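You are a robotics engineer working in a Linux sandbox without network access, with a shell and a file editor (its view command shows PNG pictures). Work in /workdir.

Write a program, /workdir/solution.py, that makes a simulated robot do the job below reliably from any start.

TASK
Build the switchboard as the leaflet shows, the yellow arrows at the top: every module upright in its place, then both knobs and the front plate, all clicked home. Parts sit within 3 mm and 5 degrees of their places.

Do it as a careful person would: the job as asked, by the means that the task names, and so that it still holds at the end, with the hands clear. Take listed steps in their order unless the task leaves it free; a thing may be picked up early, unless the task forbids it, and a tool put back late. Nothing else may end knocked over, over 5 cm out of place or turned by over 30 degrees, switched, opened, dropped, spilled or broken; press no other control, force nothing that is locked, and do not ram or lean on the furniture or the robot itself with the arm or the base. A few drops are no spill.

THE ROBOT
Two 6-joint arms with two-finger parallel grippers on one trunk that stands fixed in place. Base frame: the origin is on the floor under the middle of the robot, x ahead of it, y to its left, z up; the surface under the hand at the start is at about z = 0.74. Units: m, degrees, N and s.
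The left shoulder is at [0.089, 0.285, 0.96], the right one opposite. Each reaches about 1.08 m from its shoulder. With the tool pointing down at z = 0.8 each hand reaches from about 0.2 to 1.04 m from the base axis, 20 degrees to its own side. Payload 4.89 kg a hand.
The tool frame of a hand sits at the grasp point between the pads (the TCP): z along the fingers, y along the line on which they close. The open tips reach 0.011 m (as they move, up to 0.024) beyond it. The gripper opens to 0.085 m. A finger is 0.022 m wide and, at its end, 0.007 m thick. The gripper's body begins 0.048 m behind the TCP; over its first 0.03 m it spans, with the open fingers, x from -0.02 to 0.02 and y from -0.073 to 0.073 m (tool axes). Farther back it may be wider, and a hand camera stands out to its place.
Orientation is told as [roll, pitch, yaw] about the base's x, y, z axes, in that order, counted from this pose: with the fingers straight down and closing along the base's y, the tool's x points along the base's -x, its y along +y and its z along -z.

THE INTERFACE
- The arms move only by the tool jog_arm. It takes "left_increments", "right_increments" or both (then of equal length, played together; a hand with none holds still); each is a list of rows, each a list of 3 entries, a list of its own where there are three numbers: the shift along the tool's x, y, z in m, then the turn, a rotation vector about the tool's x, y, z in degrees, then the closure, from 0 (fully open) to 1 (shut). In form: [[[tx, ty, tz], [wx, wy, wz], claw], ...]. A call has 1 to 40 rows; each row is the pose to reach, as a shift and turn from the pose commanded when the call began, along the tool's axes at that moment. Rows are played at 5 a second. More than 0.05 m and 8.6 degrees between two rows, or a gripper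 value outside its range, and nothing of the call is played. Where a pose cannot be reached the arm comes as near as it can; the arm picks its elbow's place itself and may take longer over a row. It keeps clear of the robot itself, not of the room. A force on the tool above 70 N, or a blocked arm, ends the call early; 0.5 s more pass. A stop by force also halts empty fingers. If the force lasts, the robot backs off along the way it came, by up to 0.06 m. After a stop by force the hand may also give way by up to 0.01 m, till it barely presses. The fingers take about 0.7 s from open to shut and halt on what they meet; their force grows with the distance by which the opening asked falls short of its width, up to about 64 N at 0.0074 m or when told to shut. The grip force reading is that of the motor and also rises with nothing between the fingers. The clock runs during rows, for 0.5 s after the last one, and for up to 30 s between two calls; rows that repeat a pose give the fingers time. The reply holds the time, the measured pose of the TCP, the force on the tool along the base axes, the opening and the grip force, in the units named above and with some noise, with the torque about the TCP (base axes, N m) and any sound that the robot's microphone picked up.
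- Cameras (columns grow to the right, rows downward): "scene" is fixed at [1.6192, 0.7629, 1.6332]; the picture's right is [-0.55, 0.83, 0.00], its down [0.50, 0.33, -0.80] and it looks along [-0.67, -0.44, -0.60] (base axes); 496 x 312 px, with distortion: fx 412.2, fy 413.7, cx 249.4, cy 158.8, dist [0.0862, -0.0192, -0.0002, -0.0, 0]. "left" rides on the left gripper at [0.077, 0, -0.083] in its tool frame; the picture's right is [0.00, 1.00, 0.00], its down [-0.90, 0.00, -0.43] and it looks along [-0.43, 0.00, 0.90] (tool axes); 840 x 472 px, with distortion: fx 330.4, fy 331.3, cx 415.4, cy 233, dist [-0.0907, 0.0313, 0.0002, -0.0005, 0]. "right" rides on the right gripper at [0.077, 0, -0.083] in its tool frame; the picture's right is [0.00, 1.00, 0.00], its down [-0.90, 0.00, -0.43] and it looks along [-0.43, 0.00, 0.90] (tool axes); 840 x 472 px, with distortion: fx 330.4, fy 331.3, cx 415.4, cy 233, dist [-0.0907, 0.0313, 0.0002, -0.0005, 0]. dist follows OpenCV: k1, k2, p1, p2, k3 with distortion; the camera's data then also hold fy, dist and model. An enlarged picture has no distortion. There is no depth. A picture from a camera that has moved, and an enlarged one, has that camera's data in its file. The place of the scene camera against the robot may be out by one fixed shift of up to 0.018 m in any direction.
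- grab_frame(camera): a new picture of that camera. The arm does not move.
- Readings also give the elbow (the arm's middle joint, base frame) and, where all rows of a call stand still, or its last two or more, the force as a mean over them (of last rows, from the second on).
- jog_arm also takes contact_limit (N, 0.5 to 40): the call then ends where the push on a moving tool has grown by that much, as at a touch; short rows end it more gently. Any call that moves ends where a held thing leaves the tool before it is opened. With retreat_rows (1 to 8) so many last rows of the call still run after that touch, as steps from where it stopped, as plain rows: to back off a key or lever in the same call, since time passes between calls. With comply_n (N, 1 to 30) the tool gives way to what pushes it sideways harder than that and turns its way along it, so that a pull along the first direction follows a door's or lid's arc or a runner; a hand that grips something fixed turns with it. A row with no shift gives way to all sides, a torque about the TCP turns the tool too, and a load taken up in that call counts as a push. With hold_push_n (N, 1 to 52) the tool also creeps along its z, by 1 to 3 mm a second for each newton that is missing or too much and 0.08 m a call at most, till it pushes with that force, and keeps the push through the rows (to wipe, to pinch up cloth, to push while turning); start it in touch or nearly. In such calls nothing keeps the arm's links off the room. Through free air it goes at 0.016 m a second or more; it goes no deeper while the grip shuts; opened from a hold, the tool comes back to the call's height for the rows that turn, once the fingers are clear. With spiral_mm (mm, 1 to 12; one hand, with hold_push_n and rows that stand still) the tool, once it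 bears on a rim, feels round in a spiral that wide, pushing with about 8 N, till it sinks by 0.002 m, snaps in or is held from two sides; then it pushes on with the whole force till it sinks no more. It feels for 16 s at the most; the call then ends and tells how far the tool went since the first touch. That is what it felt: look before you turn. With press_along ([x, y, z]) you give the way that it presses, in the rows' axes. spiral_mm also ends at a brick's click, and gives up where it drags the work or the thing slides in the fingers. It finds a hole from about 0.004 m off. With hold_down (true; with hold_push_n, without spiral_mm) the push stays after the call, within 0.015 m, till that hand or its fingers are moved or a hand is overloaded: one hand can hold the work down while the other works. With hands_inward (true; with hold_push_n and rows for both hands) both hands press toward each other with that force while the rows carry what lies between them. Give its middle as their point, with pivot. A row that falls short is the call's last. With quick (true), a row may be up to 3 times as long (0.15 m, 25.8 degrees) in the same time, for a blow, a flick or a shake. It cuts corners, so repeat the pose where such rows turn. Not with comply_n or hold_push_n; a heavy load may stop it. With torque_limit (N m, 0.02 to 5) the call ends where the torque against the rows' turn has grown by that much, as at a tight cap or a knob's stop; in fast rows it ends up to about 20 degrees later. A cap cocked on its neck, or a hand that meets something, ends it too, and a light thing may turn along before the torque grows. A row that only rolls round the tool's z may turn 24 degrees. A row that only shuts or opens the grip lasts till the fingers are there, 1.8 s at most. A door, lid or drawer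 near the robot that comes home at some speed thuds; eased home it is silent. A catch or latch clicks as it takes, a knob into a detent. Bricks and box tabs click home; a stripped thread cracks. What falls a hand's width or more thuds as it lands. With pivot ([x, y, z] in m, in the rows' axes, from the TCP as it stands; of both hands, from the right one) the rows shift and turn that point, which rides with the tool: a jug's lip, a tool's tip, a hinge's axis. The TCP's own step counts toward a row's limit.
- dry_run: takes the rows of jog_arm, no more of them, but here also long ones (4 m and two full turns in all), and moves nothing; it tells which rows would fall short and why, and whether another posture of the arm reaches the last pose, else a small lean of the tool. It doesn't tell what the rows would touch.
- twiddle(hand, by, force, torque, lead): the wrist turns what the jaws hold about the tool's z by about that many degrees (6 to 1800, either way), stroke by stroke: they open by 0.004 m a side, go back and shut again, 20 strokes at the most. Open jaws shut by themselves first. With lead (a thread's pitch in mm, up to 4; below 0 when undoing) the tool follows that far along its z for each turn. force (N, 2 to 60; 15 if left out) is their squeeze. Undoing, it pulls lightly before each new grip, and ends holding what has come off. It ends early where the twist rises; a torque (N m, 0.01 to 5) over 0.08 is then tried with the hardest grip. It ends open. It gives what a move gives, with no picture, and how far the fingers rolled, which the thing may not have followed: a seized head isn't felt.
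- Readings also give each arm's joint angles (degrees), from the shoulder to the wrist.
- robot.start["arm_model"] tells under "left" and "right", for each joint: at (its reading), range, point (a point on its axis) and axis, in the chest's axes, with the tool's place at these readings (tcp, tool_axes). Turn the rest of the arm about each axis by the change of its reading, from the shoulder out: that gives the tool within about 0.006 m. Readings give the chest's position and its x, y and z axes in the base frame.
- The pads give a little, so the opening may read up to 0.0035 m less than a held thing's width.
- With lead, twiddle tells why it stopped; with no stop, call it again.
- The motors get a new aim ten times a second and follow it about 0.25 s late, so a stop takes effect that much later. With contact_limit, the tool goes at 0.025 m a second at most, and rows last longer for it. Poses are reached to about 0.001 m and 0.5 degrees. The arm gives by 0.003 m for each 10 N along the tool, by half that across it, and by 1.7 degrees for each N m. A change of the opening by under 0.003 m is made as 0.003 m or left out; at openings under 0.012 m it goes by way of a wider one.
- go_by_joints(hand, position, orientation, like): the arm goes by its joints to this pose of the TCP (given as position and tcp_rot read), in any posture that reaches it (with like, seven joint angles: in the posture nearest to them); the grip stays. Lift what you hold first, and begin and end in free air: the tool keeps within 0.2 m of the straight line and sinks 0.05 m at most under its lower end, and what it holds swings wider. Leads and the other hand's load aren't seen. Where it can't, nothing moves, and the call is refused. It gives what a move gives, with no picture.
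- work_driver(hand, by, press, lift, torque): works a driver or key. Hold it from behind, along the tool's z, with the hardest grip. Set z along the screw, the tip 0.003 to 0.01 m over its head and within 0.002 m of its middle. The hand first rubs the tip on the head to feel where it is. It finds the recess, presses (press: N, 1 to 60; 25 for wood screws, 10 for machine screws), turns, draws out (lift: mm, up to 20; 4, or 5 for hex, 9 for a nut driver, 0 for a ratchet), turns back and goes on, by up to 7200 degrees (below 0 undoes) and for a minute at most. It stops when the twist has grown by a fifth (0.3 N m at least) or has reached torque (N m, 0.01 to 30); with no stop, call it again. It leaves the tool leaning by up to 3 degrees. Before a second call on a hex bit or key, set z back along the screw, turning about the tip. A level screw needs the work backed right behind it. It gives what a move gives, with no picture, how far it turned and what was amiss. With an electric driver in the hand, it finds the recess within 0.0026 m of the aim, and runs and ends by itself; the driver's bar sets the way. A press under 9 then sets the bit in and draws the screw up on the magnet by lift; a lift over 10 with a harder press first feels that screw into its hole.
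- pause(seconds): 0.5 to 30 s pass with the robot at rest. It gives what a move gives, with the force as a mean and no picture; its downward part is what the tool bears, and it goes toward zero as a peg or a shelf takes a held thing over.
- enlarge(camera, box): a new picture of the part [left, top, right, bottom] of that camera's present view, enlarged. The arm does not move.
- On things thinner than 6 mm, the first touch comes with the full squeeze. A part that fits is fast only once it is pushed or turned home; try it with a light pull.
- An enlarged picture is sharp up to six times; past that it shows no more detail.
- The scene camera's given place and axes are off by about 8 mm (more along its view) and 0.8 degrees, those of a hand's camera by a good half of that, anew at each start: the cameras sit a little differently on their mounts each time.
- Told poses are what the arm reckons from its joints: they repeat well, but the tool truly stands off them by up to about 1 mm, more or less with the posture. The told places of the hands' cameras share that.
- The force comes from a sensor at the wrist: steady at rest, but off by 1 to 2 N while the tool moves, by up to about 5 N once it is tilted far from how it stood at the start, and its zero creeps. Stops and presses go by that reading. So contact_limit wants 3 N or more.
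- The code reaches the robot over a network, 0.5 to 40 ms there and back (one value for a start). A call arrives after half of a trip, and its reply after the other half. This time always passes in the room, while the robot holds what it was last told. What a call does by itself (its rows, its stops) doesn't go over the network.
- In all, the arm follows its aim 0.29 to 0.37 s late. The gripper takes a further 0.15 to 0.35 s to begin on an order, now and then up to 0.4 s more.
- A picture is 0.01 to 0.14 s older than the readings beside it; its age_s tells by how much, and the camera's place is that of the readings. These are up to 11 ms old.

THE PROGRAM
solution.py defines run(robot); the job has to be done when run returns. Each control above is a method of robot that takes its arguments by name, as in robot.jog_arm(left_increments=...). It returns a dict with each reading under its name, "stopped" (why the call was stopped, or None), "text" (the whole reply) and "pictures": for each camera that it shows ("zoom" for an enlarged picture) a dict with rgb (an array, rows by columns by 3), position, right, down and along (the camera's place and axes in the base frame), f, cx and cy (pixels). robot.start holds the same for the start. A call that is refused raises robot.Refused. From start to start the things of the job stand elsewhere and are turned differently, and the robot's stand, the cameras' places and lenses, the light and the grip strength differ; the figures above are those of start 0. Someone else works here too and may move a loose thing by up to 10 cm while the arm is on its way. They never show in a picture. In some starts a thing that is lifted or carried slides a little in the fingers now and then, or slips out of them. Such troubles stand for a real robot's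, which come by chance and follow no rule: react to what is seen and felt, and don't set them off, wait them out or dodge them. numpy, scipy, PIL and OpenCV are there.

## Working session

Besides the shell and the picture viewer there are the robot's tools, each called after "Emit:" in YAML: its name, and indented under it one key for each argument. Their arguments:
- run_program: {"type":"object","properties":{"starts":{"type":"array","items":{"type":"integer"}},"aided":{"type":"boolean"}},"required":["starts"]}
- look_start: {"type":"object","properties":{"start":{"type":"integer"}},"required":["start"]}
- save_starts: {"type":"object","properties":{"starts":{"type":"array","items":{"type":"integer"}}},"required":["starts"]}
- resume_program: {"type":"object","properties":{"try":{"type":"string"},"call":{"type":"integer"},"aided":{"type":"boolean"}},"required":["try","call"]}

Start 0 reads:
time_s: 0.0
left_position: [0.576, 0.3922, 0.9974]
left_tcp_rot: [0.0, 0.0, 0.1]
left_contact_force: [0.0, 0.0, 0.0]
left_wrist_torque: [0.0, 0.0, 0.0]
left_finger_gap: 0.085
left_grip_force: 0.0
left_joint angles: [-11.9, 4.7, 0.0, 106.9, 111.5, 90.0, -11.9]
left_elbow: [0.0948, 0.42, 1.384]
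right_position: [0.5434, -0.1374, 1.088]
right_tcp_rot: [0.0, 0.0, 0.0]
right_contact_force: [0.0, 0.0, 0.0]
right_wrist_torque: [0.0, 0.0, 0.0]
right_finger_gap: 0.085
right_grip_force: 0.1
right_joint angles: [16.4, 7.4, 0.0, 90.1, 97.5, 90.0, 16.5]
right_elbow: [0.111, -0.398, 1.381]
chest position: [0.0, 0.0, 0.9599]
chest axes: [[1.0, 0.0004, 0.0], [-0.0004, 1.0, 0.0], [0.0, 0.0, 1.0]]
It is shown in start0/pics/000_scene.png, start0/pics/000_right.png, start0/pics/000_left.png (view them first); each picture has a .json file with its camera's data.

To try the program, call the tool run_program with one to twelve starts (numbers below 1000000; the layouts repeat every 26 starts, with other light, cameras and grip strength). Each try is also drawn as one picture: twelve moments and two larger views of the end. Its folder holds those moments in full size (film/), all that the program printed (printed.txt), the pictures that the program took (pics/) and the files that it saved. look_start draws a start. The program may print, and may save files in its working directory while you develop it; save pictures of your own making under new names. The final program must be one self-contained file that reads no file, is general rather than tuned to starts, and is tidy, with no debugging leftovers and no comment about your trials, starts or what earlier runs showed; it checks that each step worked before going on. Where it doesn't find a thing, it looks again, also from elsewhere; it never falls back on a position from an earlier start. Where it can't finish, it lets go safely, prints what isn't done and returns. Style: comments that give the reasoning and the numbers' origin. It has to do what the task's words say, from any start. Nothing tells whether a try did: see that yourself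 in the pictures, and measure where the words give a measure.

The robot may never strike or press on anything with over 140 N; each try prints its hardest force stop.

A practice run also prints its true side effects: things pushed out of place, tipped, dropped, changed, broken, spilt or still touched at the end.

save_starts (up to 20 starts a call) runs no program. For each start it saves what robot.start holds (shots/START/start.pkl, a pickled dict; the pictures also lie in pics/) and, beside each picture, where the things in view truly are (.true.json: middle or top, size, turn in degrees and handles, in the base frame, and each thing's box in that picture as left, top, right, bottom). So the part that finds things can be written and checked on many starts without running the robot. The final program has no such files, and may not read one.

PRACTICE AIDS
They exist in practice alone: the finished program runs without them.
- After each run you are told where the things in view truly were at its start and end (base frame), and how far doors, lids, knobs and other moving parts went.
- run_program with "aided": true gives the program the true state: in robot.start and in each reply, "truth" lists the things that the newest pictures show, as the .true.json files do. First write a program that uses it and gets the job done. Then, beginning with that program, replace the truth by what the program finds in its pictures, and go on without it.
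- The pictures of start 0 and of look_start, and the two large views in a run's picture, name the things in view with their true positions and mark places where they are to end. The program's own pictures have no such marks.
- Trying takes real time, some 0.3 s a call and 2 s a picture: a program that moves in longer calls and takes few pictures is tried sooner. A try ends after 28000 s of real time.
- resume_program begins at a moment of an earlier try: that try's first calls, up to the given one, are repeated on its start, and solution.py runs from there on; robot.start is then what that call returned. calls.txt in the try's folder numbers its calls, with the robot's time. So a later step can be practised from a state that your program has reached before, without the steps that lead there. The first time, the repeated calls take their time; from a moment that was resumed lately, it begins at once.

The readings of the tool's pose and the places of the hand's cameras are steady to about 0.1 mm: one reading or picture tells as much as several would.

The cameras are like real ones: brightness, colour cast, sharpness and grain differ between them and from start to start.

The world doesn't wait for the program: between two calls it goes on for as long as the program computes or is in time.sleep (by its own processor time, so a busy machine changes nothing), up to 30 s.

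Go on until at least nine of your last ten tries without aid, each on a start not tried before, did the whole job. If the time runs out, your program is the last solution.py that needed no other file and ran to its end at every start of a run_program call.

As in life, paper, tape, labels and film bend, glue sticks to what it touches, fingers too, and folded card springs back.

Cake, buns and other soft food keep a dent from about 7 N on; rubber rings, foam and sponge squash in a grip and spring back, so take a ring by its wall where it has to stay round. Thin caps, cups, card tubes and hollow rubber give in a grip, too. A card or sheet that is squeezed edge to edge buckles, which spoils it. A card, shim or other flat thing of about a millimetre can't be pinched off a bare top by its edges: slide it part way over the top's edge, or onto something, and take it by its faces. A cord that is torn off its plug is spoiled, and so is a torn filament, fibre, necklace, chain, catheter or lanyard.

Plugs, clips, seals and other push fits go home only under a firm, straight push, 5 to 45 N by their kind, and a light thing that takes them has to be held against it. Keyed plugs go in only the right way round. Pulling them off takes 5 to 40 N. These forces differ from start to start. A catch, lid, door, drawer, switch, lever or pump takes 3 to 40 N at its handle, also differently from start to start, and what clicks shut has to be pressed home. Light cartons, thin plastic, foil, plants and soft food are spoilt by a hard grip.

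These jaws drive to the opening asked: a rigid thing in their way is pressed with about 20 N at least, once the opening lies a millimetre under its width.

```bash
cd /workdir; ls -laR . | head -50; cat start0/pics/*.json; nproc; free -g; python3 -c "import cv2, scipy, numpy; print(cv2.__version__, scipy.__version__, numpy.__version__)"; pip list 2>/dev/null
```

```text
.:
total 16
drwxr-xr-x  4 agent agent 4096 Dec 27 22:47 .
drwxr-xr-x 22 root  root  4096 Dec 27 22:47 ..
drwxr-xr-x  2 agent agent 4096 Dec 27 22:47 pics
drwxr-xr-x  3 agent agent 4096 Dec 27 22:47 start0

./pics:
total 8
drwxr-xr-x 2 agent agent 4096 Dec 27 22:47 .
drwxr-xr-x 4 agent agent 4096 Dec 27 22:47 ..

./start0:
total 12
drwxr-xr-x 3 agent agent 4096 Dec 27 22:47 .
drwxr-xr-x 4 agent agent 4096 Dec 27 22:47 ..
drwxr-xr-x 2 agent agent 4096 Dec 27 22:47 pics

./start0/pics:
total 1328
drwxr-xr-x 2 agent agent   4096 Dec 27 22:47 .
drwxr-xr-x 3 agent agent   4096 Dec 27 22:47 ..
-rw-r--r-- 1 agent agent    274 Jan  1  1970 000_left.json
-rw-r--r-- 1 agent agent 512990 Jan  1  1970 000_left.png
-rw-r--r-- 1 agent agent    274 Jan  1  1970 000_right.json
-rw-r--r-- 1 agent agent 517699 Jan  1  1970 000_right.png
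-rw-r--r-- 1 agent agent    275 Jan  1  1970 000_scene.json
-rw-r--r-- 1 agent agent 300460 Jan  1  1970 000_scene.png
{"position": [0.4993, 0.3923, 1.0799], "right": [-0.0009, 1.0, 0.0004], "down": [0.9031, 0.0006, 0.4294], "along": [0.4294, 0.0008, -0.9031], "f": 330.4, "cx": 415.4, "cy": 233.0, "fy": 331.3, "dist": [-0.0907, 0.0313, 0.0002, -0.0005, 0], "model": "radial", "age_s": 0.047}{"position": [0.4662, -0.1375, 1.1714], "right": [-0.0006, 1.0, 0.001], "down": [0.9027, 0.0002, 0.4301], "along": [0.4301, 0.0012, -0.9027], "f": 330.4, "cx": 415.4, "cy": 233.0, "fy": 331.3, "dist": [-0.0907, 0.0313, 0.0002, -0.0005, 0], "model": "radial", "age_s": 0.044}{"position": [1.6192, 0.7629, 1.6332], "right": [-0.5532, 0.8331, 0.0], "down": [0.4968, 0.3299, -0.8028], "along": [-0.6687, -0.4441, -0.5963], "f": 412.2, "cx": 249.4, "cy": 158.8, "fy": 413.7, "dist": [0.0862, -0.0192, -0.0002, -0.0, 0], "model": "radial", "age_s": 0.031}2
               total        used        free      shared  buff/cache   available
Mem:               3           0           3           0           0           3
Swap:              0           0           0
4.12.0 1.16.1 2.3.5
```

View /workdir/start0/pics/000_scene.png

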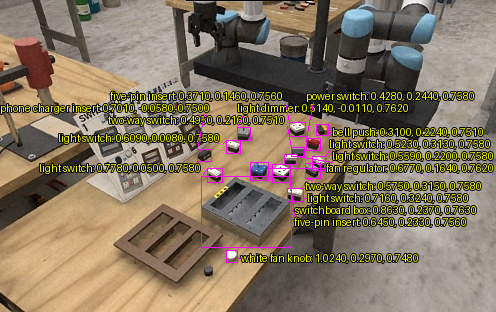

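View /workdir/start0/pics/000_right.png

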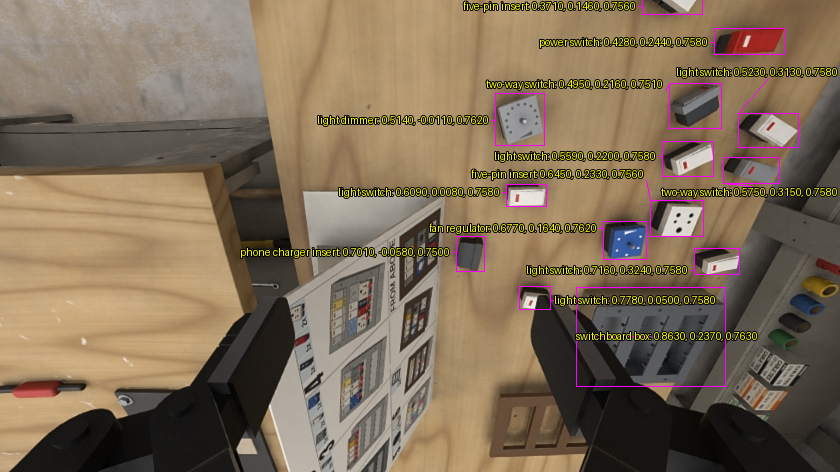

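View /workdir/start0/pics/000_left.png

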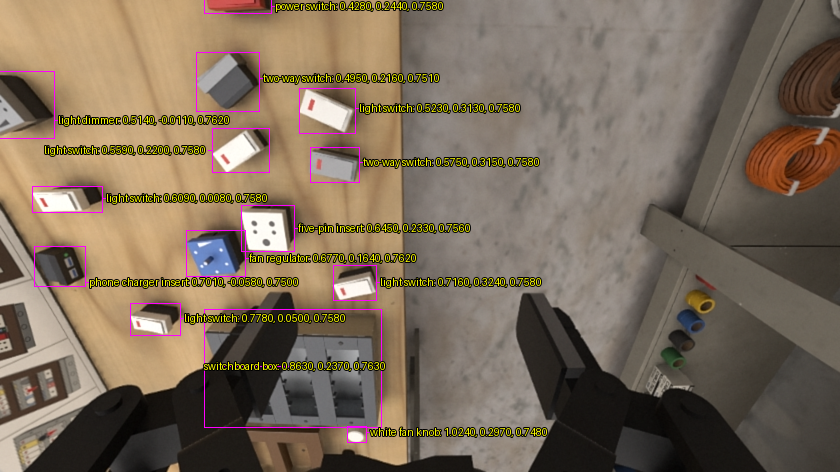

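Emit:
save_starts:
  starts: [0,1,2,3,4,5,6,7,8,9,10,11,12]

```text
shots/0: start.pkl, pics/000_scene.true.json, pics/000_right.true.json, pics/000_left.true.json
shots/1: start.pkl, pics/000_scene.true.json, pics/000_right.true.json, pics/000_left.true.json
shots/2: start.pkl, pics/000_scene.true.json, pics/000_right.true.json, pics/000_left.true.json
shots/3: start.pkl, pics/000_scene.true.json, pics/000_right.true.json, pics/000_left.true.json
shots/4: start.pkl, pics/000_scene.true.json, pics/000_right.true.json, pics/000_left.true.json
shots/5: start.pkl, pics/000_scene.true.json, pics/000_right.true.json, pics/000_left.true.json
shots/6: start.pkl, pics/000_scene.true.json, pics/000_right.true.json, pics/000_left.true.json
shots/7: start.pkl, pics/000_scene.true.json, pics/000_right.true.json, pics/000_left.true.json
shots/8: start.pkl, pics/000_scene.true.json, pics/000_right.true.json, pics/000_left.true.json
shots/9: start.pkl, pics/000_scene.true.json, pics/000_right.true.json, pics/000_left.true.json
shots/10: start.pkl, pics/000_scene.true.json, pics/000_right.true.json, pics/000_left.true.json
shots/11: start.pkl, pics/000_scene.true.json, pics/000_right.true.json, pics/000_left.true.json
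shots/12: start.pkl, pics/000_scene.true.json, pics/000_right.true.json, pics/000_left.true.json
```

Emit:
look_start:
  start: 1

```text
time_s: 0.0
left_position: [0.5663, 0.4375, 1.0138]
left_tcp_rot: [0.0, 0.0, 0.0]
left_contact_force: [0.0, 0.0, 0.0]
left_wrist_torque: [0.0, 0.0, 0.0]
left_finger_gap: 0.0853
left_grip_force: 0.0
left_joint angles: [-17.3, 2.5, 0.0, 106.7, 109.2, 90.0, -17.3]
left_elbow: [0.0799, 0.4188, 1.385]
right_position: [0.5488, -0.1151, 1.0726]
right_tcp_rot: [-0.1, 0.0, -0.1]
right_contact_force: [0.0, 0.0, 0.0]
right_wrist_torque: [0.0, 0.0, 0.0]
right_finger_gap: 0.0853
right_grip_force: 0.1
right_joint angles: [18.5, 10.0, 0.0, 89.4, 99.4, 90.1, 18.6]
right_elbow: [0.1279, -0.3901, 1.379]
chest position: [0.0002, 0.0001, 0.96]
chest axes: [[1.0, 0.0, 0.0], [0.0, 1.0, 0.0], [0.0, 0.0, 1.0]]
pictures: runs/002_start1/pics/000_scene.png, runs/002_start1/pics/000_right.png, runs/002_start1/pics/000_left.png
```

Emit:
save_starts:
  starts: [13,14,15,16,17,18,19,20,21,22,23,24,25]

```text
shots/13: start.pkl, pics/000_scene.true.json, pics/000_right.true.json, pics/000_left.true.json
shots/14: start.pkl, pics/000_scene.true.json, pics/000_right.true.json, pics/000_left.true.json
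shots/15: start.pkl, pics/000_scene.true.json, pics/000_right.true.json, pics/000_left.true.json
shots/16: start.pkl, pics/000_scene.true.json, pics/000_right.true.json, pics/000_left.true.json
shots/17: start.pkl, pics/000_scene.true.json, pics/000_right.true.json, pics/000_left.true.json
shots/18: start.pkl, pics/000_scene.true.json, pics/000_right.true.json, pics/000_left.true.json
shots/19: start.pkl, pics/000_scene.true.json, pics/000_right.true.json, pics/000_left.true.json
shots/20: start.pkl, pics/000_scene.true.json, pics/000_right.true.json, pics/000_left.true.json
shots/21: start.pkl, pics/000_scene.true.json, pics/000_right.true.json, pics/000_left.true.json
shots/22: start.pkl, pics/000_scene.true.json, pics/000_right.true.json, pics/000_left.true.json
shots/23: start.pkl, pics/000_scene.true.json, pics/000_right.true.json, pics/000_left.true.json
shots/24: start.pkl, pics/000_scene.true.json, pics/000_right.true.json, pics/000_left.true.json
shots/25: start.pkl, pics/000_scene.true.json, pics/000_right.true.json, pics/000_left.true.json
```

```bash
cd /workdir; ls shots/0 shots/0/pics; cat shots/0/pics/000_right.true.json; echo; cat shots/0/pics/000_scene.true.json; python3 -c "
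import pickle
s=pickle.load(open('shots/0/start.pkl','rb'))
for k,v in s.items():
    if k=='pictures':
        for c,p in v.items(): print(c,{a:(b if a!='rgb' else b.shape) for a,b in p.items()})
    else: print(k,':',v)
"
```

```text
shots/0:
pics
start.pkl

shots/0/pics:
000_left.json
000_left.png
000_left.true.json
000_right.json
000_right.png
000_right.true.json
000_scene.json
000_scene.png
000_scene.true.json
{"time_s": 0.0, "things": [{"name": "switchboard box", "centre": [0.863, 0.237, 0.763], "size": [0.172, 0.208, 0.046], "yaw": 179.0, "tilt": 0, "foot_top_z": [0.74, 0.786], "box": [576, 287, 725, 386]}, {"name": "two-way switch", "centre": [0.575, 0.315, 0.758], "size": [0.022, 0.045, 0.035], "yaw": 167.0, "tilt": 0, "foot_top_z": [0.74, 0.775], "box": [723, 157, 779, 183]}, {"name": "light switch", "centre": [0.716, 0.324, 0.758], "size": [0.022, 0.045, 0.035], "yaw": -165.0, "tilt": 0, "foot_top_z": [0.74, 0.775], "box": [694, 248, 739, 274]}, {"name": "light switch", "centre": [0.559, 0.22, 0.758], "size": [0.022, 0.045, 0.035], "yaw": -151.0, "tilt": 0, "foot_top_z": [0.74, 0.775], "box": [662, 141, 713, 176]}, {"name": "light switch", "centre": [0.778, 0.05, 0.758], "size": [0.022, 0.045, 0.035], "yaw": 171.0, "tilt": 0, "foot_top_z": [0.74, 0.775], "box": [519, 286, 550, 309]}, {"name": "bell push", "centre": [0.31, 0.224, 0.751], "size": [0.022, 0.045, 0.035], "yaw": -45.0, "tilt": 84, "foot_top_z": [0.738, 0.763]}, {"name": "two-way switch", "centre": [0.495, 0.216, 0.751], "size": [0.022, 0.045, 0.035], "yaw": 34.0, "tilt": 84, "foot_top_z": [0.738, 0.763], "box": [669, 83, 721, 128]}, {"name": "fan regulator", "centre": [0.677, 0.164, 0.762], "size": [0.044, 0.045, 0.044], "yaw": -84.0, "tilt": 0, "foot_top_z": [0.74, 0.784], "box": [603, 221, 646,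 259]}, {"name": "light switch", "centre": [0.609, 0.008, 0.758], "size": [0.022, 0.045, 0.035], "yaw": -178.0, "tilt": 0, "foot_top_z": [0.74, 0.775], "box": [506, 184, 546, 206]}, {"name": "light switch", "centre": [0.523, 0.313, 0.758], "size": [0.022, 0.045, 0.035], "yaw": 155.0, "tilt": 0, "foot_top_z": [0.74, 0.775], "box": [738, 113, 798, 147]}, {"name": "light dimmer", "centre": [0.514, -0.011, 0.762], "size": [0.044, 0.045, 0.044], "yaw": 109.0, "tilt": 0, "foot_top_z": [0.74, 0.784], "box": [495, 93, 544, 145]}, {"name": "five-pin insert", "centre": [0.645, 0.233, 0.756], "size": [0.044, 0.045, 0.032], "yaw": -92.0, "tilt": 0, "foot_top_z": [0.74, 0.772], "box": [650, 200, 703, 236]}, {"name": "power switch", "centre": [0.428, 0.244, 0.758], "size": [0.022, 0.045, 0.035], "yaw": -179.0, "tilt": 0, "foot_top_z": [0.74, 0.775], "box": [714, 28, 784, 54]}, {"name": "phone charger insert", "centre": [0.701, -0.058, 0.75], "size": [0.022, 0.045, 0.032], "yaw": -97.0, "tilt": 84, "foot_top_z": [0.738, 0.763], "box": [456, 236, 484, 271]}, {"name": "five-pin insert", "centre": [0.371, 0.146, 0.756], "size": [0.044, 0.045, 0.032], "yaw": 64.0, "tilt": 0, "foot_top_z": [0.74, 0.772], "box": [642, -8, 702, 14]}, {"name": "white fan knob", "centre": [1.024, 0.297, 0.748], "size": [0.028, 0.028, 0.016], "yaw": -63.0, "tilt": 0, "foot_top_z": [0.74, 0.756]}]}
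{"time_s": 0.0, "things": [{"name": "switchboard box", "centre": [0.863, 0.237, 0.763], "size": [0.172, 0.208, 0.046], "yaw": 179.0, "tilt": 0, "foot_top_z": [0.74, 0.786], "box": [201, 176, 291, 247]}, {"name": "two-way switch", "centre": [0.575, 0.315, 0.758], "size": [0.022, 0.045, 0.035], "yaw": 167.0, "tilt": 0, "foot_top_z": [0.74, 0.775], "box": [305, 163, 320, 178]}, {"name": "light switch", "centre": [0.716, 0.324, 0.758], "size": [0.022, 0.045, 0.035], "yaw": -165.0, "tilt": 0, "foot_top_z": [0.74, 0.775], "box": [287, 188, 303, 201]}, {"name": "light switch", "centre": [0.559, 0.22, 0.758], "size": [0.022, 0.045, 0.035], "yaw": -151.0, "tilt": 0, "foot_top_z": [0.74, 0.775], "box": [284, 154, 297, 164]}, {"name": "light switch", "centre": [0.778, 0.05, 0.758], "size": [0.022, 0.045, 0.035], "yaw": 171.0, "tilt": 0, "foot_top_z": [0.74, 0.775], "box": [207, 168, 222, 182]}, {"name": "bell push", "centre": [0.31, 0.224, 0.751], "size": [0.022, 0.045, 0.035], "yaw": -45.0, "tilt": 84, "foot_top_z": [0.738, 0.763], "box": [316, 124, 328, 135]}, {"name": "two-way switch", "centre": [0.495, 0.216, 0.751], "size": [0.022, 0.045, 0.035], "yaw": 34.0, "tilt": 84, "foot_top_z": [0.738, 0.763], "box": [291, 147, 304, 156]}, {"name": "fan regulator", "centre": [0.677, 0.164, 0.762], "size": [0.044, 0.045, 0.044], "yaw": -84.0, "tilt": 0, "foot_top_z": [0.74, 0.784], "box": [250, 162, 268, 180]}, {"name": "light switch", "centre": [0.609, 0.008, 0.758], "size": [0.022, 0.045, 0.035], "yaw": -178.0, "tilt": 0, "foot_top_z": [0.74, 0.775], "box": [226, 140, 240, 153]}, {"name": "light switch", "centre": [0.523, 0.313, 0.758], "size": [0.022, 0.045, 0.035], "yaw": 155.0, "tilt": 0, "foot_top_z": [0.74, 0.775], "box": [312, 156, 325, 170]}, {"name": "light dimmer", "centre": [0.514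, -0.011, 0.762], "size": [0.044, 0.045, 0.044], "yaw": 109.0, "tilt": 0, "foot_top_z": [0.74, 0.784], "box": [237, 127, 250, 140]}, {"name": "five-pin insert", "centre": [0.645, 0.233, 0.756], "size": [0.044, 0.045, 0.032], "yaw": -92.0, "tilt": 0, "foot_top_z": [0.74, 0.772], "box": [272, 164, 290, 182]}, {"name": "power switch", "centre": [0.428, 0.244, 0.758], "size": [0.022, 0.045, 0.035], "yaw": -179.0, "tilt": 0, "foot_top_z": [0.74, 0.775], "box": [306, 138, 320, 150]}, {"name": "phone charger insert", "centre": [0.701, -0.058, 0.75], "size": [0.022, 0.045, 0.032], "yaw": -97.0, "tilt": 84, "foot_top_z": [0.738, 0.763], "box": [197, 149, 211, 161]}, {"name": "five-pin insert", "centre": [0.371, 0.146, 0.756], "size": [0.044, 0.045, 0.032], "yaw": 64.0, "tilt": 0, "foot_top_z": [0.74, 0.772], "box": [289, 122, 305, 136]}, {"name": "white fan knob", "centre": [1.024, 0.297, 0.748], "size": [0.028, 0.028, 0.016], "yaw": -63.0, "tilt": 0, "foot_top_z": [0.74, 0.756], "box": [226, 250, 237, 262]}]}stopped : None
text : time_s: 0.0
left_position: [0.576, 0.3922, 0.9974]
left_tcp_rot: [0.0, 0.0, 0.1]
left_contact_force: [0.0, 0.0, 0.0]
left_wrist_torque: [0.0, 0.0, 0.0]
left_finger_gap: 0.085
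left_grip_force: 0.0
left_joint angles: [-11.9, 4.7, 0.0, 106.9, 111.5, 90.0, -11.9]
left_elbow: [0.0948, 0.42, 1.384]
right_position: [0.5434, -0.1374, 1.088]
right_tcp_rot: [0.0, 0.0, 0.0]
right_contact_force: [0.0, 0.0, 0.0]
right_wrist_torque: [0.0, 0.0, 0.0]
right_finger_gap: 0.085
right_grip_force: 0.1
right_joint angles: [16.4, 7.4, 0.0, 90.1, 97.5, 90.0, 16.5]
right_elbow: [0.111, -0.398, 1.381]
chest position: [0.0, 0.0, 0.9599]
chest axes: [[1.0, 0.0004, 0.0], [-0.0004, 1.0, 0.0], [0.0, 0.0, 1.0]]
time_s : 0.0
left_position : [0.576, 0.3922, 0.9974]
left_tcp_rot : [0.0, 0.0, 0.1]
left_contact_force : [0.0, 0.0, 0.0]
left_wrist_torque : [0.0, 0.0, 0.0]
left_finger_gap : 0.085
left_grip_force : 0.0
left_joint angles : [-11.9, 4.7, 0.0, 106.9, 111.5, 90.0, -11.9]
left_elbow : [0.0948, 0.42, 1.384]
right_position : [0.5434, -0.1374, 1.088]
right_tcp_rot : [0.0, 0.0, 0.0]
right_contact_force : [0.0, 0.0, 0.0]
right_wrist_torque : [0.0, 0.0, 0.0]
right_finger_gap : 0.085
right_grip_force : 0.1
right_joint angles : [16.4, 7.4, 0.0, 90.1, 97.5, 90.0, 16.5]
right_elbow : [0.111, -0.398, 1.381]
chest position : [0.0, 0.0, 0.9599]
chest axes : [[1.0, 0.0004, 0.0], [-0.0004, 1.0, 0.0], [0.0, 0.0, 1.0]]
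scene {'position': array([1.6192, 0.7629, 1.6332]), 'right': array([-0.5532,  0.8331,  0.    ]), 'down': array([ 0.4968,  0.3299, -0.8028]), 'along': array([-0.6687, -0.4441, -0.5963]), 'f': 412.2, 'cx': 249.4, 'cy': 158.8, 'fy': 413.7, 'dist': array([ 0.0862, -0.0192, -0.0002, -0.    ,  0.    ]), 'model': 'radial', 'age_s': 0.031, 'rgb': (312, 496, 3)}
right {'position': array([ 0.4662, -0.1375,  1.1714]), 'right': array([-6.e-04,  1.e+00,  1.e-03]), 'down': array([9.027e-01, 2.000e-04, 4.301e-01]), 'along': array([ 0.4301,  0.0012, -0.9027]), 'f': 330.4, 'cx': 415.4, 'cy': 233.0, 'fy': 331.3, 'dist': array([-0.0907,  0.0313,  0.0002, -0.0005,  0.    ]), 'model': 'radial', 'age_s': 0.044, 'rgb': (472, 840, 3)}
left {'position': array([0.4993, 0.3923, 1.0799]), 'right': array([-9.e-04,  1.e+00,  4.e-04]), 'down': array([9.031e-01, 6.000e-04, 4.294e-01]), 'along': array([ 4.294e-01,  8.000e-04, -9.031e-01]), 'f': 330.4, 'cx': 415.4, 'cy': 233.0, 'fy': 331.3, 'dist': array([-0.0907,  0.0313,  0.0002, -0.0005,  0.    ]), 'model': 'radial', 'age_s': 0.047, 'rgb': (472, 840, 3)}
arm_model : {'left': {'at': [-11.92, 4.68, 0.0, 106.87, 111.53, 90.01, -11.89], 'range': [[-170.0, 170.0], [-95.0, 112.0], [0.0, 0.0], [2.0, 164.0], [-66.0, 273.0], [-170.0, 170.0], [-175.0, 175.0]], 'point': [[0.06, 0.42, 0.0], [0.0885, 0.285, 0.0], [0.0885, 0.285, 0.0], [0.0954, 0.4203, 0.4236], [0.4521, 0.4956, 0.2796], [0.4784, 0.3714, 0.2796], [0.5762, 0.392, 0.1795]], 'axis': [[0.0, 0.0, -1.0], [-0.2065, 0.9784, 0.0], [0.0, 0.0, 0.0], [-0.2065, 0.9784, 0.0], [0.2065, -0.9784, 0.0], [0.9784, 0.2065, -0.0004], [0.0004, 0.0, 1.0]], 'slides': [False, False, False, False, False, False, False], 'tcp': [0.5761, 0.392, 0.0375], 'tool_axes': [[-1.0, -0.0006, 0.0004], [-0.0006, 1.0, 0.0], [-0.0004, 0.0, -1.0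]]}, 'right': {'at': [16.44, 7.41, 0.0, 90.11, 97.55, 89.96, 16.45], 'range': [[-170.0, 170.0], [-95.0, 112.0], [0.0, 0.0], [2.0, 164.0], [-66.0, 273.0], [-170.0, 170.0], [-175.0, 175.0]], 'point': [[0.06, -0.42, 0.0], [0.0209, -0.2876, 0.0], [0.0209, -0.2876, 0.0], [0.1106, -0.3978, 0.4214], [0.4833, -0.2878, 0.3701], [0.4474, -0.166, 0.3701], [0.5433, -0.1376, 0.2701]], 'axis': [[0.0, 0.0, 1.0], [-0.283, 0.9591, 0.0], [0.0, 0.0, 0.0], [-0.283, 0.9591, 0.0], [0.283, -0.9591, 0.0], [-0.9591, -0.283, -0.0003], [0.0001, 0.0008, -1.0]], 'slides': [False, False, False, False, False, False, False], 'tcp': [0.5433, -0.1375, 0.1281], 'tool_axes': [[-1.0, 0.0002, -0.0001], [0.0002, 1.0, 0.0008], [0.0001, 0.0008, -1.0]]}}
```

View /workdir/runs/002_start1/pics/000_right.png

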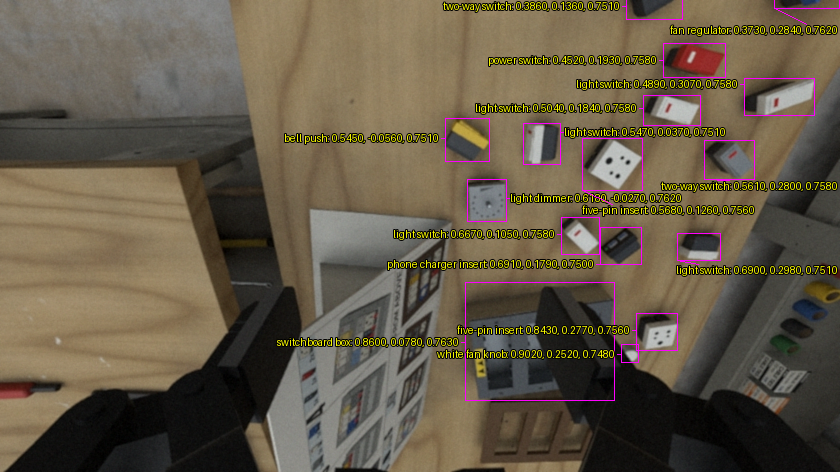

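View /workdir/runs/002_start1/pics/000_scene.png

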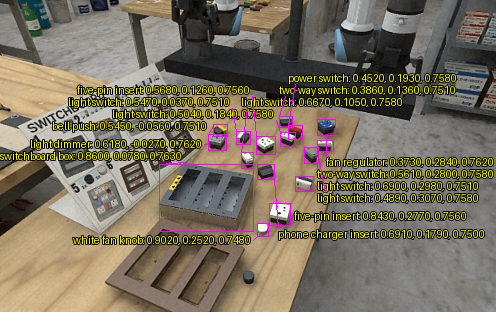

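```bash
cd /workdir; mkdir -p tools view; cat > tools/summ.py <<'EOF'
import json,pickle,collections
for s in range(26):
    th={}
    for c in ['scene','right','left']:
        for t in json.load(open(f'shots/{s}/pics/000_{c}.true.json'))['things']:
            th[(t['name'],tuple(t['centre']))]=t
    st=pickle.load(open(f'shots/{s}/start.pkl','rb'))
    print('==',s,st['left_position'],st['right_position'],st['chest position'],st['pictures']['scene']['position'],len(th))
    for k in sorted(th):
        t=th[k]
        if s<3 or 'box' in t['name'] or 'knob' in t['name'] or 'plate' in t['name'] or 'leaf' in t['name']:
            print('   ',t['name'],t['centre'],t['size'],t['yaw'],t['tilt'],t['foot_top_z'])
    print('   ',dict(collections.Counter(k[0] for k in sorted(th))))
    print('    tilted',[(t['name'],t['tilt']) for t in th.values() if t['tilt']>5])
EOF
python3 tools/summ.py
```

```text
== 0 [0.576, 0.3922, 0.9974] [0.5434, -0.1374, 1.088] [0.0, 0.0, 0.9599] [1.6192 0.7629 1.6332] 16
    bell push [0.31, 0.224, 0.751] [0.022, 0.045, 0.035] -45.0 84 [0.738, 0.763]
    fan regulator [0.677, 0.164, 0.762] [0.044, 0.045, 0.044] -84.0 0 [0.74, 0.784]
    five-pin insert [0.371, 0.146, 0.756] [0.044, 0.045, 0.032] 64.0 0 [0.74, 0.772]
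    five-pin insert [0.645, 0.233, 0.756] [0.044, 0.045, 0.032] -92.0 0 [0.74, 0.772]
    light dimmer [0.514, -0.011, 0.762] [0.044, 0.045, 0.044] 109.0 0 [0.74, 0.784]
    light switch [0.523, 0.313, 0.758] [0.022, 0.045, 0.035] 155.0 0 [0.74, 0.775]
    light switch [0.559, 0.22, 0.758] [0.022, 0.045, 0.035] -151.0 0 [0.74, 0.775]
    light switch [0.609, 0.008, 0.758] [0.022, 0.045, 0.035] -178.0 0 [0.74, 0.775]
    light switch [0.716, 0.324, 0.758] [0.022, 0.045, 0.035] -165.0 0 [0.74, 0.775]
    light switch [0.778, 0.05, 0.758] [0.022, 0.045, 0.035] 171.0 0 [0.74, 0.775]
    phone charger insert [0.701, -0.058, 0.75] [0.022, 0.045, 0.032] -97.0 84 [0.738, 0.763]
    power switch [0.428, 0.244, 0.758] [0.022, 0.045, 0.035] -179.0 0 [0.74, 0.775]
    switchboard box [0.863, 0.237, 0.763] [0.172, 0.208, 0.046] 179.0 0 [0.74, 0.786]
    two-way switch [0.495, 0.216, 0.751] [0.022, 0.045, 0.035] 34.0 84 [0.738, 0.763]
    two-way switch [0.575, 0.315, 0.758] [0.022, 0.045, 0.035] 167.0 0 [0.74, 0.775]
    white fan knob [1.024, 0.297, 0.748] [0.028, 0.028, 0.016] -63.0 0 [0.74, 0.756]
    {'bell push': 1, 'fan regulator': 1, 'five-pin insert': 2, 'light dimmer': 1, 'light switch': 5, 'phone charger insert': 1, 'power switch': 1, 'switchboard box': 1, 'two-way switch': 2, 'white fan knob': 1}
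    tilted [('bell push', 84), ('two-way switch', 84), ('phone charger insert', 84)]
== 1 [0.5663, 0.4375, 1.0138] [0.5488, -0.1151, 1.0726] [0.0002, 0.0001, 0.96] [1.4578 0.445  1.4135] 16
    bell push [0.545, -0.056, 0.751] [0.022, 0.045, 0.035] -29.0 84 [0.738, 0.763]
    fan regulator [0.373, 0.284, 0.762] [0.044, 0.045, 0.044] 138.0 0 [0.74, 0.784]
    five-pin insert [0.568, 0.126, 0.756] [0.044, 0.045, 0.032] 154.0 0 [0.74, 0.772]
    five-pin insert [0.843, 0.277, 0.756] [0.044, 0.045, 0.032] -81.0 0 [0.74, 0.772]
    light dimmer [0.618, -0.027, 0.762] [0.044, 0.045, 0.044] -84.0 0 [0.74, 0.784]
    light switch [0.489, 0.307, 0.758] [0.022, 0.045, 0.035] -158.0 0 [0.74, 0.775]
    light switch [0.504, 0.184, 0.758] [0.022, 0.045, 0.035] 169.0 0 [0.74, 0.775]
    light switch [0.547, 0.037, 0.751] [0.022, 0.045, 0.035] 92.0 84 [0.738, 0.763]
    light switch [0.667, 0.105, 0.758] [0.022, 0.045, 0.035] 139.0 0 [0.74, 0.775]
    light switch [0.69, 0.298, 0.751] [0.022, 0.045, 0.035] 177.0 84 [0.738, 0.763]
    phone charger insert [0.691, 0.179, 0.75] [0.022, 0.045, 0.032] 47.0 84 [0.738, 0.763]
    power switch [0.452, 0.193, 0.758] [0.022, 0.045, 0.035] 168.0 0 [0.74, 0.775]
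    switchboard box [0.86, 0.078, 0.763] [0.172, 0.208, 0.046] -170.0 0 [0.74, 0.786]
    two-way switch [0.386, 0.136, 0.751] [0.022, 0.045, 0.035] 30.0 84 [0.738, 0.763]
    two-way switch [0.561, 0.28, 0.758] [0.022, 0.045, 0.035] 142.0 0 [0.74, 0.775]
    white fan knob [0.902, 0.252, 0.748] [0.028, 0.028, 0.016] -173.0 0 [0.74, 0.756]
    {'bell push': 1, 'fan regulator': 1, 'five-pin insert': 2, 'light dimmer': 1, 'light switch': 5, 'phone charger insert': 1, 'power switch': 1, 'switchboard box': 1, 'two-way switch': 2, 'white fan knob': 1}
    tilted [('light switch', 84), ('bell push', 84), ('two-way switch', 84), ('light switch', 84), ('phone charger insert', 84)]
== 2 [0.6417, 0.3947, 1.0126] [0.5538, -0.0892, 0.9942] [0.0001, 0.0001, 0.9601] [1.5429 0.7044 1.7622] 16
    bell push [0.464, 0.042, 0.751] [0.022, 0.045, 0.035] -3.0 84 [0.738, 0.763]
    fan regulator [0.732, 0.011, 0.762] [0.044, 0.045, 0.044] 80.0 0 [0.74, 0.784]
    five-pin insert [0.344, 0.234, 0.756] [0.044, 0.045, 0.032] -146.0 0 [0.74, 0.772]
    five-pin insert [0.587, 0.309, 0.756] [0.044, 0.045, 0.032] -130.0 0 [0.74, 0.772]
    light dimmer [0.423, 0.283, 0.762] [0.044, 0.045, 0.044] 122.0 0 [0.74, 0.784]
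    light switch [0.496, 0.3, 0.758] [0.022, 0.045, 0.035] 149.0 0 [0.74, 0.775]
    light switch [0.524, -0.005, 0.758] [0.022, 0.045, 0.035] 166.0 0 [0.74, 0.775]
    light switch [0.586, -0.034, 0.758] [0.022, 0.045, 0.035] 171.0 0 [0.74, 0.775]
    light switch [0.638, 0.137, 0.751] [0.022, 0.045, 0.035] -33.0 84 [0.738, 0.763]
    light switch [0.666, 0.331, 0.758] [0.022, 0.045, 0.035] -173.0 0 [0.74, 0.775]
    phone charger insert [0.819, -0.01, 0.75] [0.022, 0.045, 0.032] 50.0 84 [0.738, 0.763]
    power switch [0.446, 0.211, 0.758] [0.022, 0.045, 0.035] 146.0 0 [0.74, 0.775]
    switchboard box [0.804, 0.195, 0.763] [0.172, 0.208, 0.046] -177.0 0 [0.74, 0.786]
    two-way switch [0.4, 0.133, 0.758] [0.022, 0.045, 0.035] 177.0 0 [0.74, 0.775]
    two-way switch [0.575, 0.171, 0.758] [0.022, 0.045, 0.035] -156.0 0 [0.74, 0.775]
    white fan knob [0.978, 0.279, 0.748] [0.028, 0.028, 0.016] 144.0 0 [0.74, 0.756]
    {'bell push': 1, 'fan regulator': 1, 'five-pin insert': 2, 'light dimmer': 1, 'light switch': 5, 'phone charger insert': 1, 'power switch': 1, 'switchboard box': 1, 'two-way switch': 2, 'white fan knob': 1}
    tilted [('light switch', 84), ('bell push', 84), ('phone charger insert', 84)]
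== 3 [0.5881, 0.4769, 1.059] [0.556, -0.0705, 1.025] [0.0, 0.0, 0.9599] [1.3047 0.726  1.4026] 16
    switchboard box [0.805, 0.212, 0.763] [0.172, 0.208, 0.046] 179.0 0 [0.74, 0.786]
    white fan knob [0.959, 0.225, 0.748] [0.028, 0.028, 0.016] -82.0 0 [0.74, 0.756]
    {'bell push': 1, 'fan regulator': 1, 'five-pin insert': 2, 'light dimmer': 1, 'light switch': 5, 'phone charger insert': 1, 'power switch': 1, 'switchboard box': 1, 'two-way switch': 2, 'white fan knob': 1}
    tilted [('bell push', 84), ('two-way switch', 84), ('phone charger insert', 84)]
== 4 [0.527, 0.4351, 1.0816] [0.5538, -0.0863, 1.0805] [0.0002, 0.0002, 0.9601] [1.4396 0.5408 1.4222] 16
    switchboard box [0.82, 0.233, 0.763] [0.172, 0.208, 0.046] -178.0 0 [0.74, 0.786]
    white fan knob [0.928, 0.391, 0.748] [0.028, 0.028, 0.016] -163.0 0 [0.74, 0.756]
    {'bell push': 1, 'fan regulator': 1, 'five-pin insert': 2, 'light dimmer': 1, 'light switch': 5, 'phone charger insert': 1, 'power switch': 1, 'switchboard box': 1, 'two-way switch': 2, 'white fan knob': 1}
    tilted [('light switch', 84), ('bell push', 84), ('two-way switch', 84), ('phone charger insert', 84)]
== 5 [0.5145, 0.5612, 1.0866] [0.5571, -0.0643, 1.0926] [0.0, 0.0, 0.9601] [0.1408 0.1448 1.5829] 16
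    switchboard box [0.819, 0.32, 0.763] [0.172, 0.208, 0.046] -136.0 0 [0.74, 0.786]
    white fan knob [0.863, 0.55, 0.748] [0.028, 0.028, 0.016] -155.0 0 [0.74, 0.756]
    {'bell push': 1, 'fan regulator': 1, 'five-pin insert': 2, 'light dimmer': 1, 'light switch': 5, 'phone charger insert': 1, 'power switch': 1, 'switchboard box': 1, 'two-way switch': 2, 'white fan knob': 1}
    tilted [('light switch', 84), ('light switch', 84), ('bell push', 84), ('phone charger insert', 84)]
== 6 [0.6204, 0.361, 1.0215] [0.6095, -0.1118, 1.0383] [0.0001, 0.0, 0.96] [1.2533 0.3191 1.6674] 16
    switchboard box [0.819, 0.084, 0.763] [0.172, 0.208, 0.046] -171.0 0 [0.74, 0.786]
    white fan knob [0.969, 0.323, 0.748] [0.028, 0.028, 0.016] 42.0 0 [0.74, 0.756]
    {'bell push': 1, 'fan regulator': 1, 'five-pin insert': 2, 'light dimmer': 1, 'light switch': 5, 'phone charger insert': 1, 'power switch': 1, 'switchboard box': 1, 'two-way switch': 2, 'white fan knob': 1}
    tilted [('bell push', 84), ('two-way switch', 84), ('light switch', 84), ('phone charger insert', 84)]
== 7 [0.6099, 0.3641, 1.0073] [0.553, -0.0933, 1.0635] [0.0003, 0.0, 0.9602] [1.2974 0.5682 1.5318] 16
    switchboard box [0.804, 0.046, 0.763] [0.172, 0.208, 0.046] 178.0 0 [0.74, 0.786]
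    white fan knob [0.92, 0.3, 0.748] [0.028, 0.028, 0.016] -142.0 0 [0.74, 0.756]
    {'bell push': 1, 'fan regulator': 1, 'five-pin insert': 2, 'light dimmer': 1, 'light switch': 5, 'phone charger insert': 1, 'power switch': 1, 'switchboard box': 1, 'two-way switch': 2, 'white fan knob': 1}
    tilted [('light switch', 84), ('bell push', 84), ('phone charger insert', 84)]
== 8 [0.5329, 0.5153, 1.0983] [0.5883, -0.1148, 1.0945] [0.0, 0.0001, 0.9599] [1.4    0.5906 1.4203] 16
    switchboard box [0.84, 0.177, 0.763] [0.172, 0.208, 0.046] -175.0 0 [0.74, 0.786]
    white fan knob [0.998, 0.377, 0.748] [0.028, 0.028, 0.016] 165.0 0 [0.74, 0.756]
    {'bell push': 1, 'fan regulator': 1, 'five-pin insert': 2, 'light dimmer': 1, 'light switch': 5, 'phone charger insert': 1, 'power switch': 1, 'switchboard box': 1, 'two-way switch': 2, 'white fan knob': 1}
    tilted [('two-way switch', 84), ('light switch', 84), ('bell push', 84), ('phone charger insert', 84)]
== 9 [0.6333, 0.4754, 1.0364] [0.5603, -0.0202, 1.0034] [-0.0, 0.0001, 0.9601] [1.4707 0.9757 1.7256] 16
    switchboard box [0.843, 0.249, 0.763] [0.172, 0.208, 0.046] -179.0 0 [0.74, 0.786]
    white fan knob [1.001, 0.354, 0.748] [0.028, 0.028, 0.016] 8.0 0 [0.74, 0.756]
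    {'bell push': 1, 'fan regulator': 1, 'five-pin insert': 2, 'light dimmer': 1, 'light switch': 5, 'phone charger insert': 1, 'power switch': 1, 'switchboard box': 1, 'two-way switch': 2, 'white fan knob': 1}
    tilted [('light switch', 84), ('light switch', 84), ('bell push', 84), ('phone charger insert', 84)]
== 10 [0.6241, 0.4965, 1.0233] [0.5967, -0.1309, 1.014] [-0.0, -0.0001, 0.9601] [1.3717 0.5923 1.459 ] 16
    switchboard box [0.857, 0.153, 0.763] [0.172, 0.208, 0.046] 96.0 0 [0.74, 0.786]
    white fan knob [1.034, 0.296, 0.748] [0.028, 0.028, 0.016] -164.0 0 [0.74, 0.756]
    {'bell push': 1, 'fan regulator': 1, 'five-pin insert': 2, 'light dimmer': 1, 'light switch': 5, 'phone charger insert': 1, 'power switch': 1, 'switchboard box': 1, 'two-way switch': 2, 'white fan knob': 1}
    tilted [('bell push', 84), ('light switch', 84), ('light switch', 84), ('phone charger insert', 84)]
== 11 [0.5176, 0.4466, 1.0729] [0.6338, -0.0456, 0.9996] [0.0001, -0.0001, 0.9599] [1.1117 1.0071 1.4114] 16
    switchboard box [0.847, 0.334, 0.763] [0.172, 0.208, 0.046] -49.0 0 [0.74, 0.786]
    white fan knob [0.851, 0.565, 0.748] [0.028, 0.028, 0.016] -133.0 0 [0.74, 0.756]
    {'bell push': 1, 'fan regulator': 1, 'five-pin insert': 2, 'light dimmer': 1, 'light switch': 5, 'phone charger insert': 1, 'power switch': 1, 'switchboard box': 1, 'two-way switch': 2, 'white fan knob': 1}
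    tilted [('light switch', 84), ('bell push', 84), ('phone charger insert', 84)]
== 12 [0.5494, 0.3927, 1.0929] [0.5479, -0.1165, 1.0822] [0.0001, -0.0, 0.9598] [1.4604 0.5647 1.3632] 16
    switchboard box [0.873, 0.249, 0.763] [0.172, 0.208, 0.046] 179.0 0 [0.74, 0.786]
    white fan knob [1.008, 0.289, 0.748] [0.028, 0.028, 0.016] 70.0 0 [0.74, 0.756]
    {'bell push': 1, 'fan regulator': 1, 'five-pin insert': 2, 'light dimmer': 1, 'light switch': 5, 'phone charger insert': 1, 'power switch': 1, 'switchboard box': 1, 'two-way switch': 2, 'white fan knob': 1}
    tilted [('light switch', 84), ('light switch', 84), ('light switch', 84), ('bell push', 84), ('two-way switch', 84), ('phone charger insert', 84)]
== 13 [0.4849, 0.3526, 1.0648] [0.5783, -0.131, 1.0056] [-0.0, 0.0001, 0.96] [1.3818 0.6219 1.4259] 16
    switchboard box [0.8, 0.051, 0.763] [0.172, 0.208, 0.046] 180.0 0 [0.74, 0.786]
    white fan knob [1.016, 0.307, 0.748] [0.028, 0.028, 0.016] 104.0 0 [0.74, 0.756]
    {'bell push': 1, 'fan regulator': 1, 'five-pin insert': 2, 'light dimmer': 1, 'light switch': 5, 'phone charger insert': 1, 'power switch': 1, 'switchboard box': 1, 'two-way switch': 2, 'white fan knob': 1}
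    tilted [('two-way switch', 84), ('light switch', 84), ('light switch', 84), ('bell push', 84), ('light switch', 84), ('phone charger insert', 84)]
== 14 [0.5472, 0.3496, 1.0009] [0.5355, -0.1678, 1.0796] [-0.0001, -0.0002, 0.96] [1.2306 0.7527 1.4091] 16
    switchboard box [0.86, 0.133, 0.763] [0.172, 0.208, 0.046] 169.0 0 [0.74, 0.786]
    white fan knob [0.964, 0.344, 0.748] [0.028, 0.028, 0.016] 174.0 0 [0.74, 0.756]
    {'bell push': 1, 'fan regulator': 1, 'five-pin insert': 2, 'light dimmer': 1, 'light switch': 5, 'phone charger insert': 1, 'power switch': 1, 'switchboard box': 1, 'two-way switch': 2, 'white fan knob': 1}
    tilted [('light switch', 84), ('light switch', 84), ('bell push', 84), ('phone charger insert', 84)]
== 15 [0.6264, 0.3562, 1.0902] [0.5561, -0.0707, 1.0246] [-0.0, -0.0, 0.96] [1.5579 0.559  1.8355] 16
    switchboard box [0.861, 0.139, 0.763] [0.172, 0.208, 0.046] 96.0 0 [0.74, 0.786]
    white fan knob [0.938, 0.275, 0.748] [0.028, 0.028, 0.016] -57.0 0 [0.74, 0.756]
    {'bell push': 1, 'fan regulator': 1, 'five-pin insert': 2, 'light dimmer': 1, 'light switch': 5, 'phone charger insert': 1, 'power switch': 1, 'switchboard box': 1, 'two-way switch': 2, 'white fan knob': 1}
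    tilted [('light switch', 84), ('light switch', 84), ('bell push', 84), ('power switch', 84), ('phone charger insert', 84)]
== 16 [0.63, 0.4746, 1.0013] [0.559, -0.0381, 1.0633] [0.0, 0.0001, 0.96] [1.619  0.8213 1.6643] 16
    switchboard box [0.833, 0.211, 0.763] [0.172, 0.208, 0.046] 180.0 0 [0.74, 0.786]
    white fan knob [0.902, 0.381, 0.748] [0.028, 0.028, 0.016] -62.0 0 [0.74, 0.756]
    {'bell push': 1, 'fan regulator': 1, 'five-pin insert': 2, 'light dimmer': 1, 'light switch': 5, 'phone charger insert': 1, 'power switch': 1, 'switchboard box': 1, 'two-way switch': 2, 'white fan knob': 1}
    tilted [('light switch', 84), ('light switch', 84), ('bell push', 84), ('light switch', 84), ('light switch', 84), ('phone charger insert', 84)]
== 17 [0.5775, 0.5372, 1.0954] [0.5603, 0.0014, 1.0584] [0.0001, -0.0, 0.9598] [0.1691 0.1736 1.5944] 16
    switchboard box [0.872, 0.323, 0.763] [0.172, 0.208, 0.046] 47.0 0 [0.74, 0.786]
    white fan knob [0.823, 0.556, 0.748] [0.028, 0.028, 0.016] -163.0 0 [0.74, 0.756]
    {'bell push': 1, 'fan regulator': 1, 'five-pin insert': 2, 'light dimmer': 1, 'light switch': 5, 'phone charger insert': 1, 'power switch': 1, 'switchboard box': 1, 'two-way switch': 2, 'white fan knob': 1}
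    tilted [('bell push', 84), ('two-way switch', 84), ('phone charger insert', 84)]
== 18 [0.4601, 0.4008, 0.9943] [0.5471, -0.1212, 1.0763] [-0.0001, -0.0, 0.9601] [1.3963 0.3505 1.5424] 16
    switchboard box [0.841, 0.164, 0.763] [0.172, 0.208, 0.046] -162.0 0 [0.74, 0.786]
    white fan knob [0.891, 0.324, 0.748] [0.028, 0.028, 0.016] -62.0 0 [0.74, 0.756]
    {'bell push': 1, 'fan regulator': 1, 'five-pin insert': 2, 'light dimmer': 1, 'light switch': 5, 'phone charger insert': 1, 'power switch': 1, 'switchboard box': 1, 'two-way switch': 2, 'white fan knob': 1}
    tilted [('two-way switch', 84), ('light switch', 84), ('bell push', 84), ('two-way switch', 84), ('phone charger insert', 84)]
== 19 [0.5625, 0.3629, 1.0771] [0.6299, -0.1272, 1.0181] [0.0, -0.0, 0.9601] [1.4064 0.5827 1.4146] 16
    switchboard box [0.845, 0.045, 0.763] [0.172, 0.208, 0.046] -85.0 0 [0.74, 0.786]
    white fan knob [0.885, 0.248, 0.748] [0.028, 0.028, 0.016] 51.0 0 [0.74, 0.756]
    {'bell push': 1, 'fan regulator': 1, 'five-pin insert': 2, 'light dimmer': 1, 'light switch': 5, 'phone charger insert': 1, 'power switch': 1, 'switchboard box': 1, 'two-way switch': 2, 'white fan knob': 1}
    tilted [('two-way switch', 84), ('bell push', 84), ('phone charger insert', 84)]
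== 20 [0.542, 0.3536, 1.0367] [0.6354, -0.2239, 1.0715] [-0.0, -0.0002, 0.9599] [1.4482 0.6441 1.8342] 16
    switchboard box [0.843, 0.093, 0.763] [0.172, 0.208, 0.046] 77.0 0 [0.74, 0.786]
    white fan knob [1.001, 0.342, 0.748] [0.028, 0.028, 0.016] -16.0 0 [0.74, 0.756]
    {'bell push': 1, 'fan regulator': 1, 'five-pin insert': 2, 'light dimmer': 1, 'light switch': 5, 'phone charger insert': 1, 'power switch': 1, 'switchboard box': 1, 'two-way switch': 2, 'white fan knob': 1}
    tilted [('bell push', 84), ('light switch', 84), ('phone charger insert', 84)]
== 21 [0.5321, 0.3964, 1.0678] [0.5595, -0.0341, 1.0755] [-0.0001, 0.0002, 0.96] [1.1321 0.9526 1.4413] 16
    switchboard box [0.886, 0.282, 0.763] [0.172, 0.208, 0.046] -137.0 0 [0.74, 0.786]
    white fan knob [0.893, 0.491, 0.748] [0.028, 0.028, 0.016] -127.0 0 [0.74, 0.756]
    {'bell push': 1, 'fan regulator': 1, 'five-pin insert': 2, 'light dimmer': 1, 'light switch': 5, 'phone charger insert': 1, 'power switch': 1, 'switchboard box': 1, 'two-way switch': 2, 'white fan knob': 1}
    tilted [('light switch', 84), ('light switch', 84), ('bell push', 84), ('two-way switch', 84), ('phone charger insert', 84)]
== 22 [0.6502, 0.3888, 1.0727] [0.6556, -0.1708, 1.0084] [0.0, -0.0, 0.96] [1.3406 0.416  1.586 ] 16
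    switchboard box [0.852, 0.049, 0.763] [0.172, 0.208, 0.046] -80.0 0 [0.74, 0.786]
    white fan knob [1.0, 0.304, 0.748] [0.028, 0.028, 0.016] -168.0 0 [0.74, 0.756]
    {'bell push': 1, 'fan regulator': 1, 'five-pin insert': 2, 'light dimmer': 1, 'light switch': 5, 'phone charger insert': 1, 'power switch': 1, 'switchboard box': 1, 'two-way switch': 2, 'white fan knob': 1}
    tilted [('light switch', 84), ('light switch', 84), ('bell push', 84), ('phone charger insert', 84)]
== 23 [0.5169, 0.3756, 1.1006] [0.5839, -0.1252, 1.0745] [-0.0001, 0.0001, 0.9599] [1.4149 0.6067 1.9192] 16
    switchboard box [0.831, 0.123, 0.763] [0.172, 0.208, 0.046] -97.0 0 [0.74, 0.786]
    white fan knob [0.93, 0.334, 0.748] [0.028, 0.028, 0.016] 89.0 0 [0.74, 0.756]
    {'bell push': 1, 'fan regulator': 1, 'five-pin insert': 2, 'light dimmer': 1, 'light switch': 5, 'phone charger insert': 1, 'power switch': 1, 'switchboard box': 1, 'two-way switch': 2, 'white fan knob': 1}
    tilted [('two-way switch', 84), ('bell push', 84), ('two-way switch', 84), ('power switch', 84), ('phone charger insert', 84)]
== 24 [0.5352, 0.265, 1.0345] [0.5501, -0.1089, 1.0197] [0.0002, -0.0001, 0.9601] [1.3027 0.7362 1.3805] 16
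    switchboard box [0.833, 0.082, 0.763] [0.172, 0.208, 0.046] 87.0 0 [0.74, 0.786]
    white fan knob [0.947, 0.299, 0.748] [0.028, 0.028, 0.016] 126.0 0 [0.74, 0.756]
    {'bell push': 1, 'fan regulator': 1, 'five-pin insert': 2, 'light dimmer': 1, 'light switch': 5, 'phone charger insert': 1, 'power switch': 1, 'switchboard box': 1, 'two-way switch': 2, 'white fan knob': 1}
    tilted [('bell push', 84), ('phone charger insert', 84)]
== 25 [0.6157, 0.5133, 1.0699] [0.5525, -0.0953, 1.0618] [-0.0001, -0.0, 0.96] [1.1679 0.5524 1.6468] 16
    switchboard box [0.834, 0.258, 0.763] [0.172, 0.208, 0.046] 95.0 0 [0.74, 0.786]
    white fan knob [1.008, 0.333, 0.748] [0.028, 0.028, 0.016] -145.0 0 [0.74, 0.756]
    {'bell push': 1, 'fan regulator': 1, 'five-pin insert': 2, 'light dimmer': 1, 'light switch': 5, 'phone charger insert': 1, 'power switch': 1, 'switchboard box': 1, 'two-way switch': 2, 'white fan knob': 1}
    tilted [('light switch', 84), ('bell push', 84), ('phone charger insert', 84)]
```

```bash
cd /workdir; cat > tools/sheet.py <<'EOF'
import pickle,numpy as np,cv2
for cam,cols,n in [('scene',3,9),('right',2,6)]:
  for k in range(0,26,n):
    ims=[]
    for s in range(k,min(26,k+n)):
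        im=pickle.load(open(f'shots/{s}/start.pkl','rb'))['pictures'][cam]['rgb'][:,:,::-1].copy()
        cv2.putText(im,str(s),(5,25),0,0.8,(0,255,255),2)
        ims.append(im)
    while len(ims)%cols: ims.append(ims[0]*0)
    cv2.imwrite(f'view/{cam}_{k}.png',np.vstack([np.hstack(ims[i:i+cols]) for i in range(0,len(ims),cols)]))
EOF
python3 tools/sheet.py; ls view
```

```text
right_0.png
right_12.png
right_18.png
right_24.png
right_6.png
scene_0.png
scene_18.png
scene_9.png
```

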